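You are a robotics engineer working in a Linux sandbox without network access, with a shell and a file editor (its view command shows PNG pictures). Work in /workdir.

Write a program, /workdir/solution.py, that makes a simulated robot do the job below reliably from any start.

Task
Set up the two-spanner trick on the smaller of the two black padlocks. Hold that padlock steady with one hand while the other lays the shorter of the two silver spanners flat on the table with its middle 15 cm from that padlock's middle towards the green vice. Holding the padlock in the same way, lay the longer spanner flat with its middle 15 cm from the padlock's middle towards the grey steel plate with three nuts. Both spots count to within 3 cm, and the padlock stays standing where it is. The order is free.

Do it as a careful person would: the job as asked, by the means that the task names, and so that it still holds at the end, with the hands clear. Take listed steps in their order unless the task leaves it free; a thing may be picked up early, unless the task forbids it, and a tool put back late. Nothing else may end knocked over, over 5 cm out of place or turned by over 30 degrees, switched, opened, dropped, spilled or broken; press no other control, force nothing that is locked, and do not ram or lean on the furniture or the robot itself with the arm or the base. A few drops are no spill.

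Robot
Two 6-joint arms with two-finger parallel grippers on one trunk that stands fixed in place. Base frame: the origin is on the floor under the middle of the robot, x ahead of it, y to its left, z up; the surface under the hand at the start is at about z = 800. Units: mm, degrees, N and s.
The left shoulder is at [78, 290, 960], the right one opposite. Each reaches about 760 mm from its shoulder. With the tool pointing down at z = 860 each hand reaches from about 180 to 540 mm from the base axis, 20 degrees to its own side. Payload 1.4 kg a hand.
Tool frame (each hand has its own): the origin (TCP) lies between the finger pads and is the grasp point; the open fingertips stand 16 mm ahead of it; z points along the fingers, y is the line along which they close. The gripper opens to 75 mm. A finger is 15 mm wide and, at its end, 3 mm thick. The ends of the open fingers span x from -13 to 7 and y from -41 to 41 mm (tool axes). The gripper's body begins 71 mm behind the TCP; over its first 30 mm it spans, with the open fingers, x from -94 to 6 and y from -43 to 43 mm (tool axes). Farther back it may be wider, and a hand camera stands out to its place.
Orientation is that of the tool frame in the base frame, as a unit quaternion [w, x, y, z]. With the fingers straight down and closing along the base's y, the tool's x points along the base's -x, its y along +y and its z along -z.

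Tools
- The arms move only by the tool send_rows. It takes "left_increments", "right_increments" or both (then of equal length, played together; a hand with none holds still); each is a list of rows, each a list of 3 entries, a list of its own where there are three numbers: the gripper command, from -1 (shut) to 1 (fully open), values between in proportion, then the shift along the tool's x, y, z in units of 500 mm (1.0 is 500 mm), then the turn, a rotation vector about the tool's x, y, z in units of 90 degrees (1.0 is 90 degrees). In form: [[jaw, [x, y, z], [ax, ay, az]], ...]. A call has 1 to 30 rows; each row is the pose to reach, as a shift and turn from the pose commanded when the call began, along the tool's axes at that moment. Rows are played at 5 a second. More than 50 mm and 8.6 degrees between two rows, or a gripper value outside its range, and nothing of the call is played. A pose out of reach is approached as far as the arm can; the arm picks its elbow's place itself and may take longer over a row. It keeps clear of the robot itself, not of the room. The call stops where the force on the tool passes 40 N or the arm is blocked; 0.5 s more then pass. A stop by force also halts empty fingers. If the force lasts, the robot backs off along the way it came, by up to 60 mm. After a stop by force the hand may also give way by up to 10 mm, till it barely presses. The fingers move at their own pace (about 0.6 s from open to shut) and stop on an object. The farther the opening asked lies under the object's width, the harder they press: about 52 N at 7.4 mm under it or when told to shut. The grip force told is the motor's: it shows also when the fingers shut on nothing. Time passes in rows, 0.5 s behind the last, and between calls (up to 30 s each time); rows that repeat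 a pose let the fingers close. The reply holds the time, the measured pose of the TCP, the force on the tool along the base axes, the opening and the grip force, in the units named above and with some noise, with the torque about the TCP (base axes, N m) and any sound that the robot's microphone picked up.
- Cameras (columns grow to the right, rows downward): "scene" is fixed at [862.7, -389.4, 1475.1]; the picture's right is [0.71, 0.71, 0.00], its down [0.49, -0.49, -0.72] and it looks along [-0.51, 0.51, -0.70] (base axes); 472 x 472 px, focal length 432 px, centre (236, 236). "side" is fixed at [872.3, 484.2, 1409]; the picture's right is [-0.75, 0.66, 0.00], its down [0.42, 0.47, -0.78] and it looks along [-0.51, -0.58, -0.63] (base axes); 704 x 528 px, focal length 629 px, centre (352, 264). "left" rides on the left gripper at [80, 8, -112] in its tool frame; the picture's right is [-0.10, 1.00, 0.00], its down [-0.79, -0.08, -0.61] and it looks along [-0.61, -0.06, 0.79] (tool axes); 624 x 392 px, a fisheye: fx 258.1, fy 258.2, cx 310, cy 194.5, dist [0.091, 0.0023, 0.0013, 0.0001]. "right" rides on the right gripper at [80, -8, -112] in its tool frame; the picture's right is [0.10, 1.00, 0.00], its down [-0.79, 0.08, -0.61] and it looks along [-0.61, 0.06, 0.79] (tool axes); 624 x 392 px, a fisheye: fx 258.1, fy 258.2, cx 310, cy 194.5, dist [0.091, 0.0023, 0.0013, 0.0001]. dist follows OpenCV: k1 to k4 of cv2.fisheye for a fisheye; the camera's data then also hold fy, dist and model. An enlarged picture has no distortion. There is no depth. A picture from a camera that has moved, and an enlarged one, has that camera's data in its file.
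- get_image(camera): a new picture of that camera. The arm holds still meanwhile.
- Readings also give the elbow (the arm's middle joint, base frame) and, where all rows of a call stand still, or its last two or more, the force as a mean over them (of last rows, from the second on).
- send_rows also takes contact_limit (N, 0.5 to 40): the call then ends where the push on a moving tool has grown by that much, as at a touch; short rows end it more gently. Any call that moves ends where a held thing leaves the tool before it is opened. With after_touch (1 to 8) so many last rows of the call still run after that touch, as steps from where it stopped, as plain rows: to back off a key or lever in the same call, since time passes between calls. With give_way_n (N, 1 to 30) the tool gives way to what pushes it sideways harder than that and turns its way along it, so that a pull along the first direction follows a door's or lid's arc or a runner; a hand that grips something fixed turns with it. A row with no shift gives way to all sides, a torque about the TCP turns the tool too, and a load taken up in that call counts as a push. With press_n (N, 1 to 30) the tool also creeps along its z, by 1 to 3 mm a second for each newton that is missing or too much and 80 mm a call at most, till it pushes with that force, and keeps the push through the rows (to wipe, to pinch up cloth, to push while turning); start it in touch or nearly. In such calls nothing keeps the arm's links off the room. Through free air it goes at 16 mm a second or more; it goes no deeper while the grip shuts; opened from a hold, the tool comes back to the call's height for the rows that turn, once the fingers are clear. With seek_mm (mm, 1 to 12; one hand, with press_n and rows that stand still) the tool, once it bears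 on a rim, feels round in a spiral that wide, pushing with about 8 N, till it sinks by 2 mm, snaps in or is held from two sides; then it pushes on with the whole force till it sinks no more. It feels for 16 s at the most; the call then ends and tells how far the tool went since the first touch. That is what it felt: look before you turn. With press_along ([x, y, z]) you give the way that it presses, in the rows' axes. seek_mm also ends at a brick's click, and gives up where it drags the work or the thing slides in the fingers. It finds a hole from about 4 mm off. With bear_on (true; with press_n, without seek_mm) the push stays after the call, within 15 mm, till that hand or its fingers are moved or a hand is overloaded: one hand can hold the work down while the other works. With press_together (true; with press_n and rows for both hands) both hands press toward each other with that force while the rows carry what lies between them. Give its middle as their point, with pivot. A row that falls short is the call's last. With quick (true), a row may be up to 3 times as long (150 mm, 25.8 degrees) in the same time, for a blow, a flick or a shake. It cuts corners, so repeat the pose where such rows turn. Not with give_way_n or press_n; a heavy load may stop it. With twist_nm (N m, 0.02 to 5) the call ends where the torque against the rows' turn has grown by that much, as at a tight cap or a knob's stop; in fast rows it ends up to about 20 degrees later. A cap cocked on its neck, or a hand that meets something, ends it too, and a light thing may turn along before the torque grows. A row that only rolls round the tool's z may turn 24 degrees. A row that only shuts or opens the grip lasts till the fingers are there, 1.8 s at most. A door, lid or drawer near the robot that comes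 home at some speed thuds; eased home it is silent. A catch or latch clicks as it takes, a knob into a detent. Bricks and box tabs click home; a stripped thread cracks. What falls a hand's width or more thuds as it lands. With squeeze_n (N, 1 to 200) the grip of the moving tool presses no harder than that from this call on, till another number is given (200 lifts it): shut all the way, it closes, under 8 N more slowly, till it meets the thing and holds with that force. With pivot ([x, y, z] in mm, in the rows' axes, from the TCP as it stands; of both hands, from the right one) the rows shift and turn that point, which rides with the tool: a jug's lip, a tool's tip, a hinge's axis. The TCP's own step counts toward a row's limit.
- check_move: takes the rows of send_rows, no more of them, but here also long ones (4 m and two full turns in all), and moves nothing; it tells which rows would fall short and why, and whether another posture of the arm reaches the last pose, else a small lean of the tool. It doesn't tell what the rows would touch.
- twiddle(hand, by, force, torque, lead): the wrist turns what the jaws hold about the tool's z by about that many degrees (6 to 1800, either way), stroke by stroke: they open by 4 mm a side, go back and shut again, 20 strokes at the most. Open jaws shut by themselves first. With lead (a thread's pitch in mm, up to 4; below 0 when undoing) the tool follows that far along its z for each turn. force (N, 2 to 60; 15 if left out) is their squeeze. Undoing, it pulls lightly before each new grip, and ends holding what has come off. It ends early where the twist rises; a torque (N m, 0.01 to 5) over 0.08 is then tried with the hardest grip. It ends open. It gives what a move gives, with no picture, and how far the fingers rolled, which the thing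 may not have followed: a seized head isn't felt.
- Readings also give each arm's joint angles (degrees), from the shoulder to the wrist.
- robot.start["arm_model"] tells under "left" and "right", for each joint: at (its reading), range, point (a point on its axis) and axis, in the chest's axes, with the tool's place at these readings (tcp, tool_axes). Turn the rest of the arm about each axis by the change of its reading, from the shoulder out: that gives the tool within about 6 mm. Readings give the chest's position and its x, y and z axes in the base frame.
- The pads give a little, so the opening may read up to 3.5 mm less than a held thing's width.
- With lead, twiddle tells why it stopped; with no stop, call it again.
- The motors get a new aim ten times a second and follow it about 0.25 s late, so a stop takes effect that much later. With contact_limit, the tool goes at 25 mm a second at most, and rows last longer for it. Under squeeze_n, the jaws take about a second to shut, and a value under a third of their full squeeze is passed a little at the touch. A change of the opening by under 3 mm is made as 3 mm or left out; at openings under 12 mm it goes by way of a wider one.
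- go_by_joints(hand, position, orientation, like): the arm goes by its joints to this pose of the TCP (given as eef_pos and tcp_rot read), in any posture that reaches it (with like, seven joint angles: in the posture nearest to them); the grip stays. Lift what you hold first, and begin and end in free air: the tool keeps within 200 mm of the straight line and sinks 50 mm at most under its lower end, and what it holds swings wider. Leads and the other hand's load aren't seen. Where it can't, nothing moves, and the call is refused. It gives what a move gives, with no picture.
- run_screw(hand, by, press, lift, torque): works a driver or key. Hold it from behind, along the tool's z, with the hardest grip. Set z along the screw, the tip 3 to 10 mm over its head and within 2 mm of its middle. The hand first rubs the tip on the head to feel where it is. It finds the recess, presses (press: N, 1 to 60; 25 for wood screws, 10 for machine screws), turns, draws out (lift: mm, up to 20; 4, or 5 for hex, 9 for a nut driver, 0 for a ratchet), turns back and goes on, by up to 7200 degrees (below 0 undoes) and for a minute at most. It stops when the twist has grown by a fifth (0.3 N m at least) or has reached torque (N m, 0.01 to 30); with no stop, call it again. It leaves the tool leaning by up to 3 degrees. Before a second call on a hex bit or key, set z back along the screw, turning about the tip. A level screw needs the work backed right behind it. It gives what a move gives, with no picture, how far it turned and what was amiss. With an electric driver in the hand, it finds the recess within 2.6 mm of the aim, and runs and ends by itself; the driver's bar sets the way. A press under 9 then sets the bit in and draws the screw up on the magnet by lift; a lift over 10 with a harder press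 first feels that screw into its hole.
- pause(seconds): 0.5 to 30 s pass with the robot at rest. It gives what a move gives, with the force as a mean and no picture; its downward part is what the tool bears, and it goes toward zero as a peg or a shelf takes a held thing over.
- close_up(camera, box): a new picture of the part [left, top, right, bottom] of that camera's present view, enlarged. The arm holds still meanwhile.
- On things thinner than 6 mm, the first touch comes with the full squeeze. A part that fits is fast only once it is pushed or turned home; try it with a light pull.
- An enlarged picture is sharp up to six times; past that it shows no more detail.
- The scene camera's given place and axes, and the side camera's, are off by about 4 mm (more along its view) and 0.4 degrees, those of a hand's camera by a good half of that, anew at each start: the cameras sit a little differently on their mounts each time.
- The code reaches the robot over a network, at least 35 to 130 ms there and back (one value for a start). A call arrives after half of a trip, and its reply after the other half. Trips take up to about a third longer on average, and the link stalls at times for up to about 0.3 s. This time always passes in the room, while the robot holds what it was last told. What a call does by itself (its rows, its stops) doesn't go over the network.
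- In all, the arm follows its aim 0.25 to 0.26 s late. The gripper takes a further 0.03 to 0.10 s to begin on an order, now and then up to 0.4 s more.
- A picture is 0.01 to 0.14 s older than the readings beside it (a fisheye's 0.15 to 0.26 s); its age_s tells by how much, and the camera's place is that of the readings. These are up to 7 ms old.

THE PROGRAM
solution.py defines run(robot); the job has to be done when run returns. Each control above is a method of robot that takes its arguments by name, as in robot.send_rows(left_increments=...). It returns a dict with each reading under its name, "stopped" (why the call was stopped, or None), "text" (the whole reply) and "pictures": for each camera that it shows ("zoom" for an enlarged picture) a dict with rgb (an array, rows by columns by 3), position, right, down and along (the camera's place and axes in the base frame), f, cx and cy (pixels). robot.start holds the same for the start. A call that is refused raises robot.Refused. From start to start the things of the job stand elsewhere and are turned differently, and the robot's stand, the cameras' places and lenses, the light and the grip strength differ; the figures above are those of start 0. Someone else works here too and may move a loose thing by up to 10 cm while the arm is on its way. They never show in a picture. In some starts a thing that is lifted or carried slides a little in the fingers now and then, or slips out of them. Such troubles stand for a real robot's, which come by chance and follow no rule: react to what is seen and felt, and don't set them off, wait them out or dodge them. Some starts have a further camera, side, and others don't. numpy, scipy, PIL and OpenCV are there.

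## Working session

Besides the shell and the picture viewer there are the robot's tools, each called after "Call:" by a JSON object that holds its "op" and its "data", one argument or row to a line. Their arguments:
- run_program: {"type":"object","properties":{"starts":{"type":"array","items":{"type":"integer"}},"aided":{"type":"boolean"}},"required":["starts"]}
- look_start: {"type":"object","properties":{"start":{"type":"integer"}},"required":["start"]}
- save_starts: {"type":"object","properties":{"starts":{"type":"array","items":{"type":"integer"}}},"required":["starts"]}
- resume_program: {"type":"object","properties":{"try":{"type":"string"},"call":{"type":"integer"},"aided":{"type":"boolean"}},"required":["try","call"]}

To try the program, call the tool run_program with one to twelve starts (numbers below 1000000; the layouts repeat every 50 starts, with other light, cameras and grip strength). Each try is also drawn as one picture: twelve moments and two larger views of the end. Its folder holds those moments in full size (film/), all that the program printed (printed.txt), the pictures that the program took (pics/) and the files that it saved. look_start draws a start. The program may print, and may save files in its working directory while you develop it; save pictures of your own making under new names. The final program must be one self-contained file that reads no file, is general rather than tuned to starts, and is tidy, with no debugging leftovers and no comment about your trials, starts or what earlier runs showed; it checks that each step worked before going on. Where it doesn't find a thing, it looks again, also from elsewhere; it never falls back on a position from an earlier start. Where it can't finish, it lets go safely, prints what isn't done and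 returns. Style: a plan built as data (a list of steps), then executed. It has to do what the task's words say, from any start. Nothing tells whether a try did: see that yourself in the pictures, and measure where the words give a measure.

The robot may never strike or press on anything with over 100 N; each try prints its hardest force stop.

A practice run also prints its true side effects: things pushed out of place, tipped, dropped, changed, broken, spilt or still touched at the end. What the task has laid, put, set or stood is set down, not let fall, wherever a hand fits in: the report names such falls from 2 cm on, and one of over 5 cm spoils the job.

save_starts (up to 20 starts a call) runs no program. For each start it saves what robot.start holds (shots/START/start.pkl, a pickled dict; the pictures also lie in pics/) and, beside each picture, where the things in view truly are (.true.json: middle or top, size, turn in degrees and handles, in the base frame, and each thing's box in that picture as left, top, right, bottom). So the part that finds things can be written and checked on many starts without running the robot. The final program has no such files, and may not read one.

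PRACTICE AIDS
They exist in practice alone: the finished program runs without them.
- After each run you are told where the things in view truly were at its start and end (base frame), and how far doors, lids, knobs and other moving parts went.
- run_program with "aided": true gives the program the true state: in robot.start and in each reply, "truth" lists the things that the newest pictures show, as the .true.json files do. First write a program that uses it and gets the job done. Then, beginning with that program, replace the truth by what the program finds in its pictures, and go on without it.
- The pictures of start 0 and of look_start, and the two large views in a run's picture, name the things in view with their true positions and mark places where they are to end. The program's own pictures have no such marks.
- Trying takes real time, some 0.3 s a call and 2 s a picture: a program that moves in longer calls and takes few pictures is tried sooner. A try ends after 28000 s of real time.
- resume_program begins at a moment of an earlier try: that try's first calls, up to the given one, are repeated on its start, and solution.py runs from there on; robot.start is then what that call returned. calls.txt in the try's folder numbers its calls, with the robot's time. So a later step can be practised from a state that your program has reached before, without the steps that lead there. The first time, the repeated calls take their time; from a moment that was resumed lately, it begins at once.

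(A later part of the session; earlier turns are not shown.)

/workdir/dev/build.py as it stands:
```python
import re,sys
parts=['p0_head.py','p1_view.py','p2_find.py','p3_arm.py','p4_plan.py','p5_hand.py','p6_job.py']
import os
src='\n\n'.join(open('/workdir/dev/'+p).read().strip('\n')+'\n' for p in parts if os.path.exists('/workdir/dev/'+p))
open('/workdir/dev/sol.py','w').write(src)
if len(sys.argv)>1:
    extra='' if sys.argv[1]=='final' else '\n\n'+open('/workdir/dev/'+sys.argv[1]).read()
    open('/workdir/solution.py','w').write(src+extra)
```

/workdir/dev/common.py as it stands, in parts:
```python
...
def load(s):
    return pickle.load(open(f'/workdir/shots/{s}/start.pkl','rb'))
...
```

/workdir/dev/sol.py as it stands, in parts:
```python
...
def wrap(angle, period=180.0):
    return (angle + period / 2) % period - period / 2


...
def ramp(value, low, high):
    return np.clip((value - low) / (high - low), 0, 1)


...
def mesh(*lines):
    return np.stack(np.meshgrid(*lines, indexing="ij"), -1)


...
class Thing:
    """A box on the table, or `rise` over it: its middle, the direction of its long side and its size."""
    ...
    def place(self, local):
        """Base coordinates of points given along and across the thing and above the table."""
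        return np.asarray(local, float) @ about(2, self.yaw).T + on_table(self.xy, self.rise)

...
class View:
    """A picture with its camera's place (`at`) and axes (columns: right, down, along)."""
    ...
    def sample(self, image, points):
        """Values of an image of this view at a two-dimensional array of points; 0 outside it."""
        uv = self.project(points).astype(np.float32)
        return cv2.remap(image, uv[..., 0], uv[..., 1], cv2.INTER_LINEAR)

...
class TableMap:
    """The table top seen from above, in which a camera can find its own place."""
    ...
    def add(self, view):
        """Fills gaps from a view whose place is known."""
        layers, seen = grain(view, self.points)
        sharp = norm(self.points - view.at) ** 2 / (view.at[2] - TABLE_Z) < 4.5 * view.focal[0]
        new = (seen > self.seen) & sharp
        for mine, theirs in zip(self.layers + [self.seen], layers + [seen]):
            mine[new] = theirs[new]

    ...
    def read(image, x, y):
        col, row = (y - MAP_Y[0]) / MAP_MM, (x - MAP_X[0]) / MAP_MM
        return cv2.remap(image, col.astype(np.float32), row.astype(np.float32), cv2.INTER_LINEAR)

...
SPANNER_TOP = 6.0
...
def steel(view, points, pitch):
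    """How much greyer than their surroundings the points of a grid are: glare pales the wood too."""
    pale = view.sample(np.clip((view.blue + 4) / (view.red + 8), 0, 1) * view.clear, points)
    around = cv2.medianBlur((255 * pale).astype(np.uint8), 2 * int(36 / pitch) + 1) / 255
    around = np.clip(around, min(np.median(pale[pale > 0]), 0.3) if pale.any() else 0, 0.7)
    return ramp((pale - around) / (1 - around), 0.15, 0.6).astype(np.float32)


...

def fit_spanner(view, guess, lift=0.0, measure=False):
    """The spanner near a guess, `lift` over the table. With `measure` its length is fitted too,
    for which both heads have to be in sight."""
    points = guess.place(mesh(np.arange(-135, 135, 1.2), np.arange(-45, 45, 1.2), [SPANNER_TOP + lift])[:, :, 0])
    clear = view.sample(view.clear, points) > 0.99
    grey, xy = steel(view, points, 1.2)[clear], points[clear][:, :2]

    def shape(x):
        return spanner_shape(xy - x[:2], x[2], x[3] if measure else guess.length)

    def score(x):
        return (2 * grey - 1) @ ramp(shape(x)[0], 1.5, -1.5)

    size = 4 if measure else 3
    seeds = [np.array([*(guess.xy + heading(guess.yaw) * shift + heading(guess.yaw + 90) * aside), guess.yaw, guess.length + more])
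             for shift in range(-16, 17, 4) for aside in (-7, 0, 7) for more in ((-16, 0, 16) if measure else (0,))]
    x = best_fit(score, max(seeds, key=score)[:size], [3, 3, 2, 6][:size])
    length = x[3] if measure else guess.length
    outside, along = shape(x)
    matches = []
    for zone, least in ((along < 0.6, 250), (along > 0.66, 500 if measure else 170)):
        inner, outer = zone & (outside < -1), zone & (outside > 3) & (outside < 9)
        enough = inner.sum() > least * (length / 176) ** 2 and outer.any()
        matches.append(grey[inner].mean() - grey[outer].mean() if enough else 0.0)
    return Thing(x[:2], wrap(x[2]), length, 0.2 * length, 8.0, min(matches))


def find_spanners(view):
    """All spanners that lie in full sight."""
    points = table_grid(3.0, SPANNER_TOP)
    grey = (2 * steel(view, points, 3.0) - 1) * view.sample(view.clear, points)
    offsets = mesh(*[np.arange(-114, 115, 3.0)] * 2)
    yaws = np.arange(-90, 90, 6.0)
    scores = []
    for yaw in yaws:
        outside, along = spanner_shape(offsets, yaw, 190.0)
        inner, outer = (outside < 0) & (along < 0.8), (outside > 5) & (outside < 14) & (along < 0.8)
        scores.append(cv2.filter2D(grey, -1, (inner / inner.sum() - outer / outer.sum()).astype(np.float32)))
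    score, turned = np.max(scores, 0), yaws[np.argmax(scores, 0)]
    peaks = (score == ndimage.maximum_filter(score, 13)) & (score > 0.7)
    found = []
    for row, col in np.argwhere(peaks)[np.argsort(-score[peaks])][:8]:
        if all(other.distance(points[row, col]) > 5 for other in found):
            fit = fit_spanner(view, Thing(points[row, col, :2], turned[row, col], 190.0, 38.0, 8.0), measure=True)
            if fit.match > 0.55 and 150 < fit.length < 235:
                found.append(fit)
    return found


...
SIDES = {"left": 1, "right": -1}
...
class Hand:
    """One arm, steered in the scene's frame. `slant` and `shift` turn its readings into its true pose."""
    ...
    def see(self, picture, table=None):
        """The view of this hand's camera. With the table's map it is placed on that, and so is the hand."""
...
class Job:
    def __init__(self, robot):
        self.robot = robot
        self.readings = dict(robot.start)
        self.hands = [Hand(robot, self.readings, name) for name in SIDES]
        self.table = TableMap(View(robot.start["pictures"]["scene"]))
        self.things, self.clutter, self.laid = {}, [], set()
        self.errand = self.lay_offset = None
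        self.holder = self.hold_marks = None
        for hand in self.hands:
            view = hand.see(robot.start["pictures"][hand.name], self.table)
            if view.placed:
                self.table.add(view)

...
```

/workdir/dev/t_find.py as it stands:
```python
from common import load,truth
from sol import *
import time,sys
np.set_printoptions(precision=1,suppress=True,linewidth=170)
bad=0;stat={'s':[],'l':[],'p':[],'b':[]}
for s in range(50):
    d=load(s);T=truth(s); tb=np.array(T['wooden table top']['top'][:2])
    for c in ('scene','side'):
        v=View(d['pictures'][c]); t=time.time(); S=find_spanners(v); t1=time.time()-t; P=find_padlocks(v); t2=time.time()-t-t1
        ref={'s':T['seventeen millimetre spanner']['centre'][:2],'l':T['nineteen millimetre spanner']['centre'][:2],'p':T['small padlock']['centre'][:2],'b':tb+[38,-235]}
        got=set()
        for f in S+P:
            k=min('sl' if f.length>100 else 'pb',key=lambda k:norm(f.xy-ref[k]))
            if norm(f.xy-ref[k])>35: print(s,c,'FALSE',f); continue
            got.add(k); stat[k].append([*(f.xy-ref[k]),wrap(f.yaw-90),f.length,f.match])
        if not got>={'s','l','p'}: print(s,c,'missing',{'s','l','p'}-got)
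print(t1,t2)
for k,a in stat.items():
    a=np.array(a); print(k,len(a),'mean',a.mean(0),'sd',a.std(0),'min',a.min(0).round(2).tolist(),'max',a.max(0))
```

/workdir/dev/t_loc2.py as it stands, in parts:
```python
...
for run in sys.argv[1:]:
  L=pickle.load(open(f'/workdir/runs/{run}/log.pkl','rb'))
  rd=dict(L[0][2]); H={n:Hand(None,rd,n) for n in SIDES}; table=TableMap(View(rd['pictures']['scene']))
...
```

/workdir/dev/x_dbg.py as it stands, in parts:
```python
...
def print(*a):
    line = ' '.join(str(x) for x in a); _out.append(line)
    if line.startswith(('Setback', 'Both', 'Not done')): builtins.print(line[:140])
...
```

```bash
cd /workdir/dev; python3 - <<'E'
def sub(path,old,new,count=1):
    s=open(path).read(); assert old in s,(path,old); open(path,'w').write(s.replace(old,new,count))
sub('p2_find.py','''    """How much greyer than their surroundings the points of a grid are: glare pales the wood too."""''','''    """How much greyer than their surroundings the points of a grid are, and where that can be told:
    glare pales the wood too."""''')
sub('p2_find.py','''    around = np.clip(around, min(np.median(pale[pale > 0]), 0.3) if pale.any() else 0, 0.7)
    return ramp((pale - around) / (1 - around), 0.15, 0.6).astype(np.float32)''','''    around = np.clip(around, min(np.median(pale[pale > 0]), 0.3) if pale.any() else 0, 0.9)
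    plain = (view.sample(view.clear, points) > 0.99) & ((around < 0.55) | (pale < 0.45))
    return ramp((pale - around) / (1 - around), 0.15, 0.6).astype(np.float32), plain''')
sub('p2_find.py','''def fit_spanner(view, guess, lift=0.0, measure=False):
    """The spanner near a guess, `lift` over the table. With `measure` its length is fitted too,
    for which both heads have to be in sight."""
    points = guess.place(mesh(np.arange(-135, 135, 1.2), np.arange(-45, 45, 1.2), [SPANNER_TOP + lift])[:, :, 0])
    clear = view.sample(view.clear, points) > 0.99
    grey, xy = steel(view, points, 1.2)[clear], points[clear][:, :2]
''','''def fit_spanner(view, guess, measure=False):
    """The spanner near a guess; the match is NaN where too little of that place can be made out.
    With `measure` its length is fitted too, for which both heads have to be in sight."""
    points = guess.place(mesh(np.arange(-135, 135, 1.2), np.arange(-45, 45, 1.2), [SPANNER_TOP])[:, :, 0])
    grey, plain = steel(view, points, 1.2)
    grey, xy = grey[plain], points[plain][:, :2]
''')
sub('p2_find.py','''if enough else 0.0)
    return Thing(x[:2], wrap(x[2]), length, 0.2 * length, 8.0, min(matches))''','''if enough else np.nan)
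    return Thing(x[:2], wrap(x[2]), length, 0.2 * length, 8.0, np.min(matches))''')
sub('p2_find.py','''    grey = (2 * steel(view, points, 3.0) - 1) * view.sample(view.clear, points)
''','''    grey, plain = steel(view, points, 3.0)
    grey = (2 * grey - 1) * plain
''')
E
python3 build.py; cat > t_fit.py <<'E'
# replays logged runs: fits spanners in low hand views near their found places
from sol import *
import pickle,sys,re
np.set_printoptions(precision=1,suppress=True,linewidth=170)
for run,idx,guess in (('012_start57',[38,50,66,80,83,100,117],[(349,0)]*3+[(411,-12)]*4),('012_start62',[29,32,41,44],[(421,201)]*2+[(448,129)]*2)):
  L=pickle.load(open(f'/workdir/runs/{run}/log.pkl','rb'))
  rd=dict(L[0][2]); H={n:Hand(None,rd,n) for n in SIDES}; table=TableMap(View(rd['pictures']['scene']))
  for i,(n,kw,r) in enumerate(L):
    rd.update(r)
    for c,p in r.get('pictures',{}).items():
        if c in H and (i<20 or i in idx):
            v=H[c].see(p,table)
            if i not in idx: table.add(v); continue
            t=fit_spanner(v,Thing(np.array(guess[idx.index(i)],float),89,177,35,8)); print(run,i,t.xy,round(t.yaw),'%.2f'%t.match)
E
(python3 t_fit.py > a.txt & python3 t_find.py > b.txt; wait); cat a.txt b.txt | cut -c1-200
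```

```text
012_start57 38 [349.    0.5] 89 0.96
012_start57 50 [349.    0.5] 89 0.97
012_start57 66 [361.1 -42.2] -72 nan
012_start57 80 [411.6 -11.7] 89 0.94
012_start57 83 [406.6 -12.7] 84 nan
012_start57 100 [406.4 -12.8] 84 nan
012_start57 117 [408.5 -12.9] 85 nan
012_start62 29 [421.  200.8] 89 0.93
012_start62 41 [447.6 129.7] -88 0.94
012_start62 44 [447.7 129.2] -88 0.93
0 side missing {'l'}
2 scene missing {'s'}
2 side FALSE Thing(xy=array([617.6, 337.1]), yaw=np.float64(27.61716382654923), length=np.float64(48.942499784287286), width=np.float64(19.319407809587087), height=np.float64(73.41374967643092), match
2 side missing {'s'}
5 side missing {'p'}
8 scene missing {'l'}
10 side missing {'s'}
12 side missing {'p'}
16 scene FALSE Thing(xy=array([666.7, 238.1]), yaw=np.float64(30.393646565881966), length=np.float64(42.48715921906278), width=np.float64(16.771247060156362), height=np.float64(63.73073882859417), mat
17 scene FALSE Thing(xy=array([607.5, 513.8]), yaw=np.float64(-2.3880394419961704), length=np.float64(35.1198811828913), width=np.float64(13.863110993246565), height=np.float64(52.67982177433695), mat
18 scene missing {'p'}
21 side missing {'p'}
22 scene missing {'l'}
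22 side missing {'l'}
24 scene missing {'l'}
24 side missing {'p', 'l'}
25 scene missing {'p'}
26 side missing {'p', 'l'}
28 side FALSE Thing(xy=array([667.6, 286.1]), yaw=np.float64(32.19958483896963), length=np.float64(47.44795103070869), width=np.float64(18.729454354227116), height=np.float64(71.17192654606303), match
32 scene missing {'s', 'p'}
32 side missing {'s'}
33 side FALSE Thing(xy=array([652.8, 274. ]), yaw=np.float64(11.96636712156446), length=np.float64(41.4024178342832), width=np.float64(16.34305967142758), height=np.float64(62.1036267514248), match=np
33 side missing {'s'}
41 side FALSE Thing(xy=array([949.7, 701.6]), yaw=np.float64(65.80681768800429), length=np.float64(179.45067492525357), width=np.float64(35.890134985050715), height=8.0, match=np.float32(0.55937195), 
46 side missing {'s'}
48 scene missing {'s'}
1.1992487907409668 1.1175365447998047
s 92 mean [  0.8   1.9  -1.1 178.    0.9] sd [5.  5.2 0.3 1.8 0. ] min [-11.67, -12.31, -1.78, 173.74, 0.79] max [ 13.1  13.4  -0.1 183.    1. ]
l 93 mean [ -0.    0.5  -1.1 204.5   0.9] sd [4.9 5.5 0.3 2.3 0. ] min [-12.09, -18.58, -1.75, 194.79, 0.77] max [ 14.1  14.8  -0.1 213.5   1. ]
p 92 mean [-1.  -0.2 -0.8 35.5  1. ] sd [4.5 5.  2.1 1.4 0. ] min [-13.17, -15.19, -9.9, 31.31, 0.91] max [ 8.1 11.1  4.3 37.7  1. ]
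b 31 mean [-1.   0.1  8.  44.1  0.9] sd [5.5 5.6 7.1 3.8 0. ] min [-10.07, -14.33, -12.22, 31.39, 0.86] max [12.3  9.9 16.7 50.   1. ]
```

```bash
cd /workdir/dev && wc -l p*.py && cat p0_head.py p1_view.py
```

```text
   93 p0_head.py
  195 p1_view.py
  238 p2_find.py
  123 p3_arm.py
  158 p4_plan.py
  108 p5_hand.py
  311 p6_job.py
  154 p_view.py
 1380 total
"""Lays two spanners beside a padlock, which the other hand holds steady each time.

Units are mm, degrees and N. All places are those of the scene camera's picture of the table.
The arms' readings are some degrees off, so a hand finds its true place by matching the wood's
grain in its own camera to that picture.
"""
from contextlib import suppress
from dataclasses import dataclass, replace
from itertools import combinations, product

import cv2
import numpy as np
from scipy import ndimage, optimize
from scipy.spatial import distance
from scipy.spatial.transform import Rotation

TABLE_Z = 800.0


class Setback(Exception):
    """A step didn't work out."""


class Mishap(Setback):
    """A spanner was missed, lost or mislaid. The other hand may keep its hold while it is fetched anew."""


def turn(vector):
    """Rotation matrix of a rotation vector."""
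    return Rotation.from_rotvec(np.radians(vector)).as_matrix()


def turn_of(matrix):
    """Rotation vector of a rotation matrix."""
    return np.degrees(Rotation.from_matrix(matrix).as_rotvec())


def about(axis, angle):
    """Rotation matrices about x, y or z (0, 1, 2) for an array of angles."""
    angle = np.radians(angle)
    i, j = (axis + 1) % 3, (axis + 2) % 3
    matrix = np.zeros(np.shape(angle) + (3, 3))
    matrix[..., axis, axis] = 1
    matrix[..., i, i] = matrix[..., j, j] = np.cos(angle)
    matrix[..., j, i] = np.sin(angle)
    matrix[..., i, j] = -np.sin(angle)
    return matrix


def heading(angle):
    return np.stack([np.cos(np.radians(angle)), np.sin(np.radians(angle))], -1)


def wrap(angle, period=180.0):
    return (angle + period / 2) % period - period / 2


def norm(vector):
    return np.linalg.norm(vector, axis=-1)


def ramp(value, low, high):
    return np.clip((value - low) / (high - low), 0, 1)


def on_table(xy, height=0.0):
    xy = np.asarray(xy, float)
    return np.concatenate([xy, np.full(xy.shape[:-1] + (1,), TABLE_Z + height)], -1)


def mesh(*lines):
    return np.stack(np.meshgrid(*lines, indexing="ij"), -1)


@dataclass
class Thing:
    """A box on the table, or `rise` over it: its middle, the direction of its long side and its size."""
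    xy: np.ndarray
    yaw: float
    length: float
    width: float
    height: float
    match: float = 1.0
    rise: float = 0.0

    def place(self, local):
        """Base coordinates of points given along and across the thing and above the table."""
        return np.asarray(local, float) @ about(2, self.yaw).T + on_table(self.xy, self.rise)

    def distance(self, points):
        local = (points - on_table(self.xy, self.height / 2)) @ about(2, self.yaw)
        beyond = np.abs(local) - np.array([self.length, self.width, self.height]) / 2
        return norm(np.maximum(beyond, 0)) + np.minimum(beyond.max(-1), 0)
# Pictures and the map of the table

MAP_X, MAP_Y, MAP_MM = (100.0, 1150.0), (-1000.0, 900.0), 1.5
GRAIN_SCALES = (5.0, 2.5, 1.3)
GOOD_MATCH, FAIR_MATCH = 0.65, 0.46


class View:
    """A picture with its camera's place (`at`) and axes (columns: right, down, along)."""

    def __init__(self, picture):
        self.rgb = np.ascontiguousarray(picture["rgb"][..., :3], np.uint8)
        self.at = np.array(picture["position"], float)
        u, _, vt = np.linalg.svd(np.array([picture[k] for k in ("right", "down", "along")], float).T)
        self.axes = u @ vt
        self.focal = np.array([picture["f"], picture.get("fy", picture["f"])], float)
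        self.centre = np.array([picture["cx"], picture["cy"]], float) - 0.5
        self.lens = [*picture["dist"][::-1], 1] if picture.get("model") == "fisheye" else None
        self.placed = False
        self.clear = np.ones(self.rgb.shape[:2], np.float32)
        self.red, self.green, self.blue = cv2.split(cv2.GaussianBlur(self.rgb.astype(np.float32), (0, 0), 0.6))
        self.orange = self.red - self.blue
        woody = (self.red > 40) & (self.orange > 0.35 * self.red) & (self.red > 0.9 * self.green)
        woody &= self.green > self.blue
        self.wood_red = np.percentile(self.red[woody], 60) if woody.any() else 255.0
        self.wood_orange = np.median(self.orange[woody]) if woody.any() else 160.0
        self.woody = woody.astype(np.float32)
        bright = (woody & (self.red > 0.55 * self.wood_red)).astype(np.uint8)
        self.wood = (woody * cv2.morphologyEx(bright, cv2.MORPH_CLOSE, np.ones((9, 9), np.uint8))).astype(np.float32)

    def project(self, points):
        """Pixels of points; far outside the picture for those that the lens doesn't cover."""
        q = (np.asarray(points, float) - self.at) @ self.axes
        if self.lens is None:
            scale, seen = 1 / np.maximum(q[..., 2], 1e-3), q[..., 2] > 1
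        else:
            radius = np.hypot(q[..., 0], q[..., 1]) + 1e-9
            angle = np.arctan2(radius, q[..., 2])
            scale, seen = angle * np.polyval(self.lens, angle ** 2) / radius, angle < 1.08
        return np.where(seen[..., None], q[..., :2] * scale[..., None] * self.focal + self.centre, -1e4)

    def ray(self, pixel):
        q = (np.asarray(pixel, float) - self.centre) / self.focal
        radius = np.linalg.norm(q) + 1e-9
        angle = np.arctan(radius)
        if self.lens is not None:
            for _ in range(10):
                angle = radius / np.polyval(self.lens, angle ** 2)
        return self.axes @ np.append(q / radius * np.sin(angle), np.cos(angle))

    def spot(self, pixel, height):
        """Where a pixel's ray passes this high over the table."""
        ray = self.ray(pixel)
        return (self.at + ray * (TABLE_Z + height - self.at[2]) / min(ray[2], -1e-3))[:2]

    def sample(self, image, points):
        """Values of an image of this view at a two-dimensional array of points; 0 outside it."""
        uv = self.project(points).astype(np.float32)
        return cv2.remap(image, uv[..., 0], uv[..., 1], cv2.INTER_LINEAR)

    def hide(self, corners, rim):
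        """Marks what a convex body covers in the picture, and a rim round it, as not seen."""
        corners = np.asarray(corners, float)
        uv = self.project(np.concatenate([np.linspace(a, b, 8) for a, b in combinations(corners, 2)]))
        uv = uv[uv[:, 0] > -5000]
        if len(uv) > 2:
            outline = cv2.convexHull(uv.round().astype(np.int32))
            cv2.fillConvexPoly(self.clear, outline, 0)
            cv2.polylines(self.clear, [outline], True, 0, 2 * rim + 1)

    def hide_balls(self, balls):
        for (u, v), ball in zip(self.project(balls[:, :3]), balls):
            radius = (1.3 * ball[3] + 5) * self.focal[0] / norm(ball[:3] - self.at)
            cv2.circle(self.clear, (int(u), int(v)), int(radius) + 2, 0, -1)


def table_grid(pitch, height=0.0):
    return on_table(mesh(np.arange(*MAP_X, pitch), np.arange(*MAP_Y, pitch)), height)


def blur(image, sigma):
    if sigma <= 5:
        return cv2.GaussianBlur(image, (0, 0), sigma)
    small = cv2.resize(image, None, fx=3 / sigma, fy=3 / sigma, interpolation=cv2.INTER_AREA)
    return cv2.resize(cv2.GaussianBlur(small, (0, 0), 3), image.shape[::-1], interpolation=cv2.INTER_LINEAR)


def grain(view, points):
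    """The wood's pattern at a grid of table points, from coarse to fine, and where it is seen."""
    wood = cv2.erode(view.wood * view.clear, np.ones((5, 5), np.uint8), borderValue=0)
    seen = (view.sample(wood, points) > 0.99).astype(np.float32)
    light = view.sample(np.log(view.green + 0.5 * (view.red + view.blue) + 20), points)

    def mean(image, sigma):
        return blur(image * seen, sigma / MAP_MM) / (blur(seen, sigma / MAP_MM) + 1e-4)

    layers = []
    for scale in GRAIN_SCALES:
        band = mean(light, scale) - mean(light, 3 * scale)
        layers.append(np.clip(band / np.sqrt(mean(band ** 2, 50) + 2e-5), -4, 4) * seen)
    return layers, seen


class TableMap:
    """The table top seen from above, in which a camera can find its own place."""

    def __init__(self, view):
        self.points = table_grid(MAP_MM)
        self.layers, self.seen = grain(view, self.points)

    def add(self, view):
        """Fills gaps from a view whose place is known."""
        layers, seen = grain(view, self.points)
        sharp = norm(self.points - view.at) ** 2 / (view.at[2] - TABLE_Z) < 4.5 * view.focal[0]
        new = (seen > self.seen) & sharp
        for mine, theirs in zip(self.layers + [self.seen], layers + [seen]):
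            mine[new] = theirs[new]

    @staticmethod
    def read(image, x, y):
        col, row = (y - MAP_Y[0]) / MAP_MM, (x - MAP_X[0]) / MAP_MM
        return cv2.remap(image, col.astype(np.float32), row.astype(np.float32), cv2.INTER_LINEAR)

    def locate(self, view, pivot, doubt):
        """Corrects the view's place by the grain, trying shifts and turns about `pivot` of some
        `doubt` degrees. Tells whether it found a place that matches well, or much better than all others."""
        height = view.at[2] - TABLE_Z
        near = norm(self.points[..., :2] - view.at[:2]) < max(3.0 * height, 260)
        if height < 5 or not near.any():
            return False
        part = ndimage.find_objects(near.astype(np.uint8))[0]
        layers, seen = grain(view, self.points[part])
        use = (seen > 0) & near[part] & (blur(self.seen, 15)[part] > 0.3)
        if use.sum() < 2000:
            return False
        rays = self.points[part][use] - view.at
        chance = norm(rays) ** -1.5
        random = np.random.default_rng(0)
        pick = random.choice(len(rays), 8000, p=chance / chance.sum())
        rays, values = rays[pick].astype(np.float32), [layer[use][pick] for layer in layers]
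        steps = np.array([0.05] * 3 + [0.3] * 3)
        prior = np.diag([1 / 6.0] * 3 + [1 / 10.0] * 3) ** 2 / 100

        def placed(errors):
            turns = turn(errors[:, :3])
            return pivot + turns @ (view.at - pivot) + errors[:, 3:], turns

        def look(image, errors, count):
            at, turns = (a.astype(np.float32) for a in placed(errors))
            x, y, z = np.moveaxis(turns @ rays[:count].T, 1, 0)
            reach = (TABLE_Z - at[:, 2:]) / np.minimum(z, -1e-3)
            return self.read(image, at[:, :1] + reach * x, at[:, 1:2] + reach * y)

        def match(level, errors, count):
            got, own = look(self.layers[level], errors, count), values[level][:count]
            return got @ own / np.sqrt((got ** 2).sum(1) * (own @ own) + 1e-6)

        def refine(error, level, count):
            for _ in range(15):
                got = look(self.layers[level], error + np.vstack([0 * steps, np.diag(steps), -np.diag(steps)]), count)
                miss = values[level][:count] - got[0]
                weight = (look(self.seen, error[None], count)[0] > 0.99) / np.sqrt(1 + (miss / 1.5) ** 2)
                slope = (got[1:7] - got[7:]).T / (2 * steps) * weight[:, None]
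                step = np.linalg.solve(slope.T @ slope + count * prior, slope.T @ (miss * weight) - count * prior @ error)
                error = error + 1.3 * step
                if np.all(np.abs(step) < 0.1 * steps):
                    break
            return error

        found = np.zeros((0, 6))
        for attempt, wider in enumerate((1, 1, 1.5, 1.5, 2, 2)):
            trials = wider * random.normal(0, [doubt, doubt, doubt, 6, 6, 5], (3000, 6))
            score = np.concatenate([match(0, batch, 1000) for batch in np.split(trials, 10)])
            seeds = [np.zeros(6), *trials[np.argsort(-score)[:7]]]
            found = np.vstack([found, *(refine(refine(seed, 0, 1500), 1, 2000) for seed in seeds)])
            score = match(1, found, 8000)
            best = refine(refine(found[np.argmax(score)], 1, 8000), 2, 8000)[None]
            overlap = (look(self.seen, best, 8000) > 0.99).mean()
            quality = match(1, best, 8000)[0] / np.sqrt(max(overlap, 0.3))
            rival = score[norm((found - best) / steps) > 50].max(initial=0) / score.max()
            view.doubts = (quality, rival, attempt)
            if quality > GOOD_MATCH or (attempt > 1 and quality > FAIR_MATCH and rival < 0.8):
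                at, turns = placed(best)
                view.at, view.axes = at[0], turns[0] @ view.axes
                return True
        return False


def box_round(xy, height):
    """The smallest box round some places; its match is the share of it that they fill."""
    middle, (length, width), yaw = cv2.minAreaRect(xy.astype(np.float32))
    if width > length:
        length, width, yaw = width, length, yaw + 90
    fill = len(xy) * MAP_MM ** 2 / ((length + MAP_MM) * (width + MAP_MM))
    return Thing(np.array(middle), wrap(yaw), length, width, height, fill)
```

```bash
cd /workdir/dev && cat p2_find.py
```

```text
# Finding the things

SPANNER_TOP = 6.0
PADLOCK_SIZE = np.array([38.0, 15.0, 33.0])
PADLOCK_TOP = 57.0
SHACKLE_RADIUS = 13.5


def best_fit(score, start, steps):
    """The parameters near `start` with the highest score."""
    start, steps = np.asarray(start, float), np.asarray(steps, float)
    simplex = np.vstack([np.zeros(len(start)), np.eye(len(start))])
    found = optimize.minimize(lambda x: -score(start + x * steps), simplex[0], method="Nelder-Mead",
                              options=dict(initial_simplex=simplex, xatol=0.03, fatol=np.inf))
    return start + found.x * steps


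def greyness(view):
    return ramp((view.blue + 4) / (view.red + 8), 0.32, 0.72).astype(np.float32)


def steel(view, points, pitch):
    """How much greyer than their surroundings the points of a grid are, and where that can be told:
    glare pales the wood too."""
    pale = view.sample(np.clip((view.blue + 4) / (view.red + 8), 0, 1) * view.clear, points)
    around = cv2.medianBlur((255 * pale).astype(np.uint8), 2 * int(36 / pitch) + 1) / 255
    around = np.clip(around, min(np.median(pale[pale > 0]), 0.3) if pale.any() else 0, 0.9)
    plain = (view.sample(view.clear, points) > 0.99) & ((around < 0.55) | (pale < 0.45))
    return ramp((pale - around) / (1 - around), 0.15, 0.6).astype(np.float32), plain


def spanner_shape(offsets, yaw, length):
    """How far places lie outside a double open-ended spanner, and how far along it (0 to 1)."""
    u = np.abs(offsets @ heading(yaw)) / length
    v = np.abs(offsets @ heading(yaw + 90)) / length
    handle = np.maximum(v - 0.039, u - 0.36)
    head = np.maximum(np.hypot(u - 0.409, v) - 0.091, 0.044 - np.hypot(np.minimum(u - 0.42, 0), v))
    return np.minimum(handle, head) * length, 2 * u


def fit_spanner(view, guess, measure=False):
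    """The spanner near a guess; the match is NaN where too little of that place can be made out.
    With `measure` its length is fitted too, for which both heads have to be in sight."""
    points = guess.place(mesh(np.arange(-135, 135, 1.2), np.arange(-45, 45, 1.2), [SPANNER_TOP])[:, :, 0])
    grey, plain = steel(view, points, 1.2)
    grey, xy = grey[plain], points[plain][:, :2]

    def shape(x):
        return spanner_shape(xy - x[:2], x[2], x[3] if measure else guess.length)

    def score(x):
        return (2 * grey - 1) @ ramp(shape(x)[0], 1.5, -1.5)

    size = 4 if measure else 3
    seeds = [np.array([*(guess.xy + heading(guess.yaw) * shift + heading(guess.yaw + 90) * aside), guess.yaw, guess.length + more])
             for shift in range(-16, 17, 4) for aside in (-7, 0, 7) for more in ((-16, 0, 16) if measure else (0,))]
    x = best_fit(score, max(seeds, key=score)[:size], [3, 3, 2, 6][:size])
    length = x[3] if measure else guess.length
    outside, along = shape(x)
    matches = []
    for zone, least in ((along < 0.6, 250), (along > 0.66, 500 if measure else 170)):
        inner, outer = zone & (outside < -1), zone & (outside > 3) & (outside < 9)
        enough = inner.sum() > least * (length / 176) ** 2 and outer.any()
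        matches.append(grey[inner].mean() - grey[outer].mean() if enough else np.nan)
    return Thing(x[:2], wrap(x[2]), length, 0.2 * length, 8.0, np.min(matches))


def find_spanners(view):
    """All spanners that lie in full sight."""
    points = table_grid(3.0, SPANNER_TOP)
    grey, plain = steel(view, points, 3.0)
    grey = (2 * grey - 1) * plain
    offsets = mesh(*[np.arange(-114, 115, 3.0)] * 2)
    yaws = np.arange(-90, 90, 6.0)
    scores = []
    for yaw in yaws:
        outside, along = spanner_shape(offsets, yaw, 190.0)
        inner, outer = (outside < 0) & (along < 0.8), (outside > 5) & (outside < 14) & (along < 0.8)
        scores.append(cv2.filter2D(grey, -1, (inner / inner.sum() - outer / outer.sum()).astype(np.float32)))
    score, turned = np.max(scores, 0), yaws[np.argmax(scores, 0)]
    peaks = (score == ndimage.maximum_filter(score, 13)) & (score > 0.7)
    found = []
    for row, col in np.argwhere(peaks)[np.argsort(-score[peaks])][:8]:
        if all(other.distance(points[row, col]) > 5 for other in found):
            fit = fit_spanner(view, Thing(points[row, col, :2], turned[row, col], 190.0, 38.0, 8.0), measure=True)
            if fit.match > 0.55 and 150 < fit.length < 235:
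                found.append(fit)
    return found


def blackness(view):
    return np.minimum(ramp(view.red / view.wood_red, 0.70, 0.45), ramp(view.orange / view.wood_orange, 0.65, 0.35))


def padlock_outline(count):
    """Points round the padlock's body as seen from above: a lens with blunt ends."""
    angle = np.linspace(0, 2 * np.pi, count, endpoint=False)
    u = np.sign(np.cos(angle)) * np.abs(np.cos(angle)) ** 0.35
    v = np.sign(np.sin(angle)) * np.abs(np.sin(angle)) ** 0.35 * (1 - 0.3 * u ** 2)
    return np.stack([u, v], -1) * PADLOCK_SIZE[:2] / 2


def shackle_line(count):
    """Points along the middle of the padlock's shackle."""
    angle = np.linspace(-40, 220, count)
    bend = heading(np.clip(angle, 0, 180)) * SHACKLE_RADIUS
    leg = np.radians(np.abs(angle - np.clip(angle, 0, 180))) * SHACKLE_RADIUS
    return np.stack([bend[:, 0], 0 * angle, 41 + bend[:, 1] - leg], -1)


def fit_padlock(view, guess, *free):
    """The standing black padlock near a guess. Its xy is fitted, and what `free` names of its yaw,
    length and rise. The match is 0 where too little of it is in sight."""
    body = np.array([(*point, z) for point in padlock_outline(36) for z in (0, PADLOCK_SIZE[2])])
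    middle = guess.place([0, 0, 16])
    per_mm = view.focal[0] / norm(middle - view.at)
    skip = max(1, int(per_mm / 1.2))
    pixels = mesh(*[np.arange(-int(50 * per_mm), int(50 * per_mm), skip) + int(c) for c in view.project(middle)]).reshape(-1, 2)
    pixels = pixels[(pixels >= 0).all(1) & (pixels < view.clear.shape[::-1]).all(1)]
    pixels = pixels[view.clear[pixels[:, 1], pixels[:, 0]] > 0]
    black = blackness(view)[pixels[:, 1], pixels[:, 0]]
    if black.sum() < 20:
        return replace(guess, match=0.0)

    def padlock(x):
        return replace(guess, xy=x[:2], **dict(zip(free, x[2:])))

    def seen(x, local):
        return view.project(padlock(x).place(local * padlock(x).length / PADLOCK_SIZE[0])).astype(np.float32)

    def outside(x):
        hull = cv2.convexHull(seen(x, body))[:, 0]
        edges = np.roll(hull, -1, 0) - hull
        normals = np.stack([edges[:, 1], -edges[:, 0]], -1) / (norm(edges)[:, None] + 1e-9)
        return (pixels @ normals.T - (hull * normals).sum(1)).max(1) / per_mm

    def score(x):
        return weight @ ramp(outside(x), skip / per_mm, -skip / per_mm)

    weight = 2 * black - 1
    turned = [replace(guess, yaw=guess.yaw + more) for more in range(0, 180 if "yaw" in free else 1, 20)]
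    x = max((np.array([*seed.xy, *(getattr(seed, name) for name in free)]) for seed in turned), key=score)
    steps = np.array([4, 4, *(10 if name == "yaw" else 4 for name in free)])
    for share in (1, 0.3):
        x = best_fit(score, x, share * steps)
        unhidden = norm(pixels[:, None] - seen(x, shackle_line(16))).min(1) > 4.5 * per_mm
        weight = (2 * black - 1) * unhidden
    beyond, found = outside(x), padlock(x)
    inner, outer = unhidden & (beyond < -1), unhidden & (beyond > 1.5) & (beyond < 6)
    in_sight = (beyond < 0).sum() * skip ** 2 / (cv2.contourArea(cv2.convexHull(seen(x, body))) + 1)
    match = black[inner].mean() - black[outer].mean() if inner.any() and outer.any() and in_sight > 0.8 else 0.0
    scale = found.length / PADLOCK_SIZE[0]
    return replace(found, yaw=wrap(found.yaw), width=PADLOCK_SIZE[1] * scale, height=PADLOCK_TOP * scale, match=match)


def find_padlocks(view):
    """All black padlocks that stand in full sight, with wood round them."""
    black = (blackness(view) * view.clear > 0.7) & (view.blue < view.red + 20)
    labels, count = ndimage.label(cv2.morphologyEx(black.astype(np.uint8), cv2.MORPH_OPEN, np.ones((3, 3), np.uint8)))
    found = []
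    for k in range(1, count + 1):
        pixels = np.argwhere(labels == k)[:, ::-1]
        xy = view.spot(pixels.mean(0), 16)
        area = len(pixels) * (norm(on_table(xy) - view.at) / view.focal[0]) ** 2
        if 300 < area < 3000 and len(pixels) > 50 and MAP_X[0] < xy[0] < MAP_X[1] and MAP_Y[0] < xy[1] < MAP_Y[1]:
            fit = fit_padlock(view, Thing(xy, 0.0, *PADLOCK_SIZE), "yaw", "length")
            around = on_table(fit.xy + fit.length * heading(np.arange(0, 360, 10.0)), 16)
            if fit.match > 0.75 and 0.8 < fit.length / PADLOCK_SIZE[0] < 1.5 and view.sample(view.wood, around[None]).mean() > 0.5:
                found.append(fit)
    return found


def find_plate(view):
    """The grey oblong plate: flat, four-cornered and with three nuts along its middle."""
    points = table_grid(MAP_MM, 6.0)
    grey = (view.sample(greyness(view) * view.clear, points) > 0.6).astype(np.uint8)
    grey = ndimage.binary_fill_holes(cv2.morphologyEx(grey, cv2.MORPH_CLOSE, np.ones((5, 5), np.uint8)))
    labels, count = ndimage.label(cv2.morphologyEx(grey.astype(np.uint8), cv2.MORPH_OPEN, np.ones((21, 21), np.uint8)))
    found = []
    for k in range(1, count + 1):
        box = box_round(points[labels == k][:, :2], 30.0)
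        if 220 < box.length < 310 and 60 < box.width < 115 and box.match > 0.8:
            around = box.place(mesh(np.linspace(-1, 1, 15) * (box.length / 2 + 10), np.array([-1, 1]) * (box.width / 2 + 10), [6.0])[:, :, 0])
            strip = box.place(mesh(np.linspace(-0.47, 0.47, 90) * box.length, np.arange(-12, 13, 2), [10.0])[:, :, 0])
            light = view.sample(view.green, strip)
            bumps = np.abs(light - np.median(light)).mean(1).reshape(9, 10).mean(1)
            if view.sample(view.clear, around).min() > 0.99 and bumps[[1, 4, 7]].mean() > 1.3 * bumps[[2, 3, 5, 6]].mean():
                found.append(box)
    return max(found, key=lambda box: box.match, default=None)


def find_vice(view):
    """The big green thing on the table, placed by the middle of its picture."""
    green = (view.green > 1.15 * view.red + 3) & (view.green > 1.02 * view.blue) & (view.green < 2.2 * view.blue)
    green = cv2.morphologyEx((green * view.clear).astype(np.uint8), cv2.MORPH_OPEN, np.ones((3, 3), np.uint8))
    labels, count = ndimage.label(cv2.morphologyEx(green, cv2.MORPH_CLOSE, np.ones((9, 9), np.uint8)))
    if not count:
        return None
    blob = labels == 1 + np.argmax(np.bincount(labels.ravel())[1:])
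    pixels = np.argwhere(blob)[:, ::-1]
    xy = view.spot(pixels.mean(0), 50)
    area = len(pixels) * (np.linalg.norm(on_table(xy, 50) - view.at) / view.focal[0]) ** 2
    rim = np.argwhere(cv2.dilate(blob.astype(np.uint8), np.ones((9, 9), np.uint8)) > blob)[::5, ::-1]
    beside = np.array([view.at + 100 * view.ray(pixel) for pixel in rim])
    whole = (view.sample(view.clear, beside[None]) > 0.5).mean() - 4 * np.mean(np.any((rim == 0) | (rim + 1 == view.clear.shape[::-1]), 1))
    return Thing(xy, 0.0, 200.0, 200.0, 140.0, whole) if 8000 < area < 60000 else None


def find_clutter(views, known):
    """Boxes round whatever else stands on the wood, as seen from at least two places."""
    points = table_grid(MAP_MM)
    seen = [view.sample(view.clear, points) > 0.99 for view in views]
    bare = np.any([sight & (view.sample(view.woody, points) > 0.5) for view, sight in zip(views, seen)], 0)
    other = cv2.morphologyEx(((np.sum(seen, 0) > 1) & ~bare).astype(np.uint8), cv2.MORPH_OPEN, np.ones((5, 5), np.uint8))
    labels, _ = ndimage.label(other)
    found = []
    for k, part in enumerate(ndimage.find_objects(labels), 1):
        part = tuple(slice(max(span.start - 8, 0), span.stop + 8) for span in part)
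        blob = labels[part] == k
        rim = cv2.dilate(blob.astype(np.uint8), np.ones((15, 15), np.uint8)) > blob
        box = box_round(points[part][blob][:, :2], 65.0)
        if bare[part][rim].mean() > 0.6 and box.length < 350 and all(thing.distance(on_table(box.xy, 4)) > 8 for thing in known):
            found.append(replace(box, length=box.length + 12, width=box.width + 12))
    return found


def find_fingertip(view, expected):
    """The pixel of a fingertip near the expected one, if it stands out against the wood."""
    u, v = expected.round().astype(int)
    orange = cv2.resize(view.orange[v - 16:v + 17, u - 16:u + 17], None, fx=4, fy=4, interpolation=cv2.INTER_CUBIC)
    labels, _ = ndimage.label(orange < 0.5 * np.median(orange[:24]))
    rows, cols = np.nonzero((labels > 0) & np.isin(labels, labels[-1]))
    if not len(rows) or not 16 < rows.min() < 100 or view.wood[v - 16:v - 10, u - 16:u + 17].mean() < 0.7:
        return None
    end = rows < rows.min() + 20
    if not 10 < end.sum() / 20 < 36 or np.ptp(cols[end]) > 44:
        return None
    return (np.array([cols[end].mean(), rows[end].mean()]) - 1.5) / 4 + (u - 16, v - 16)
```

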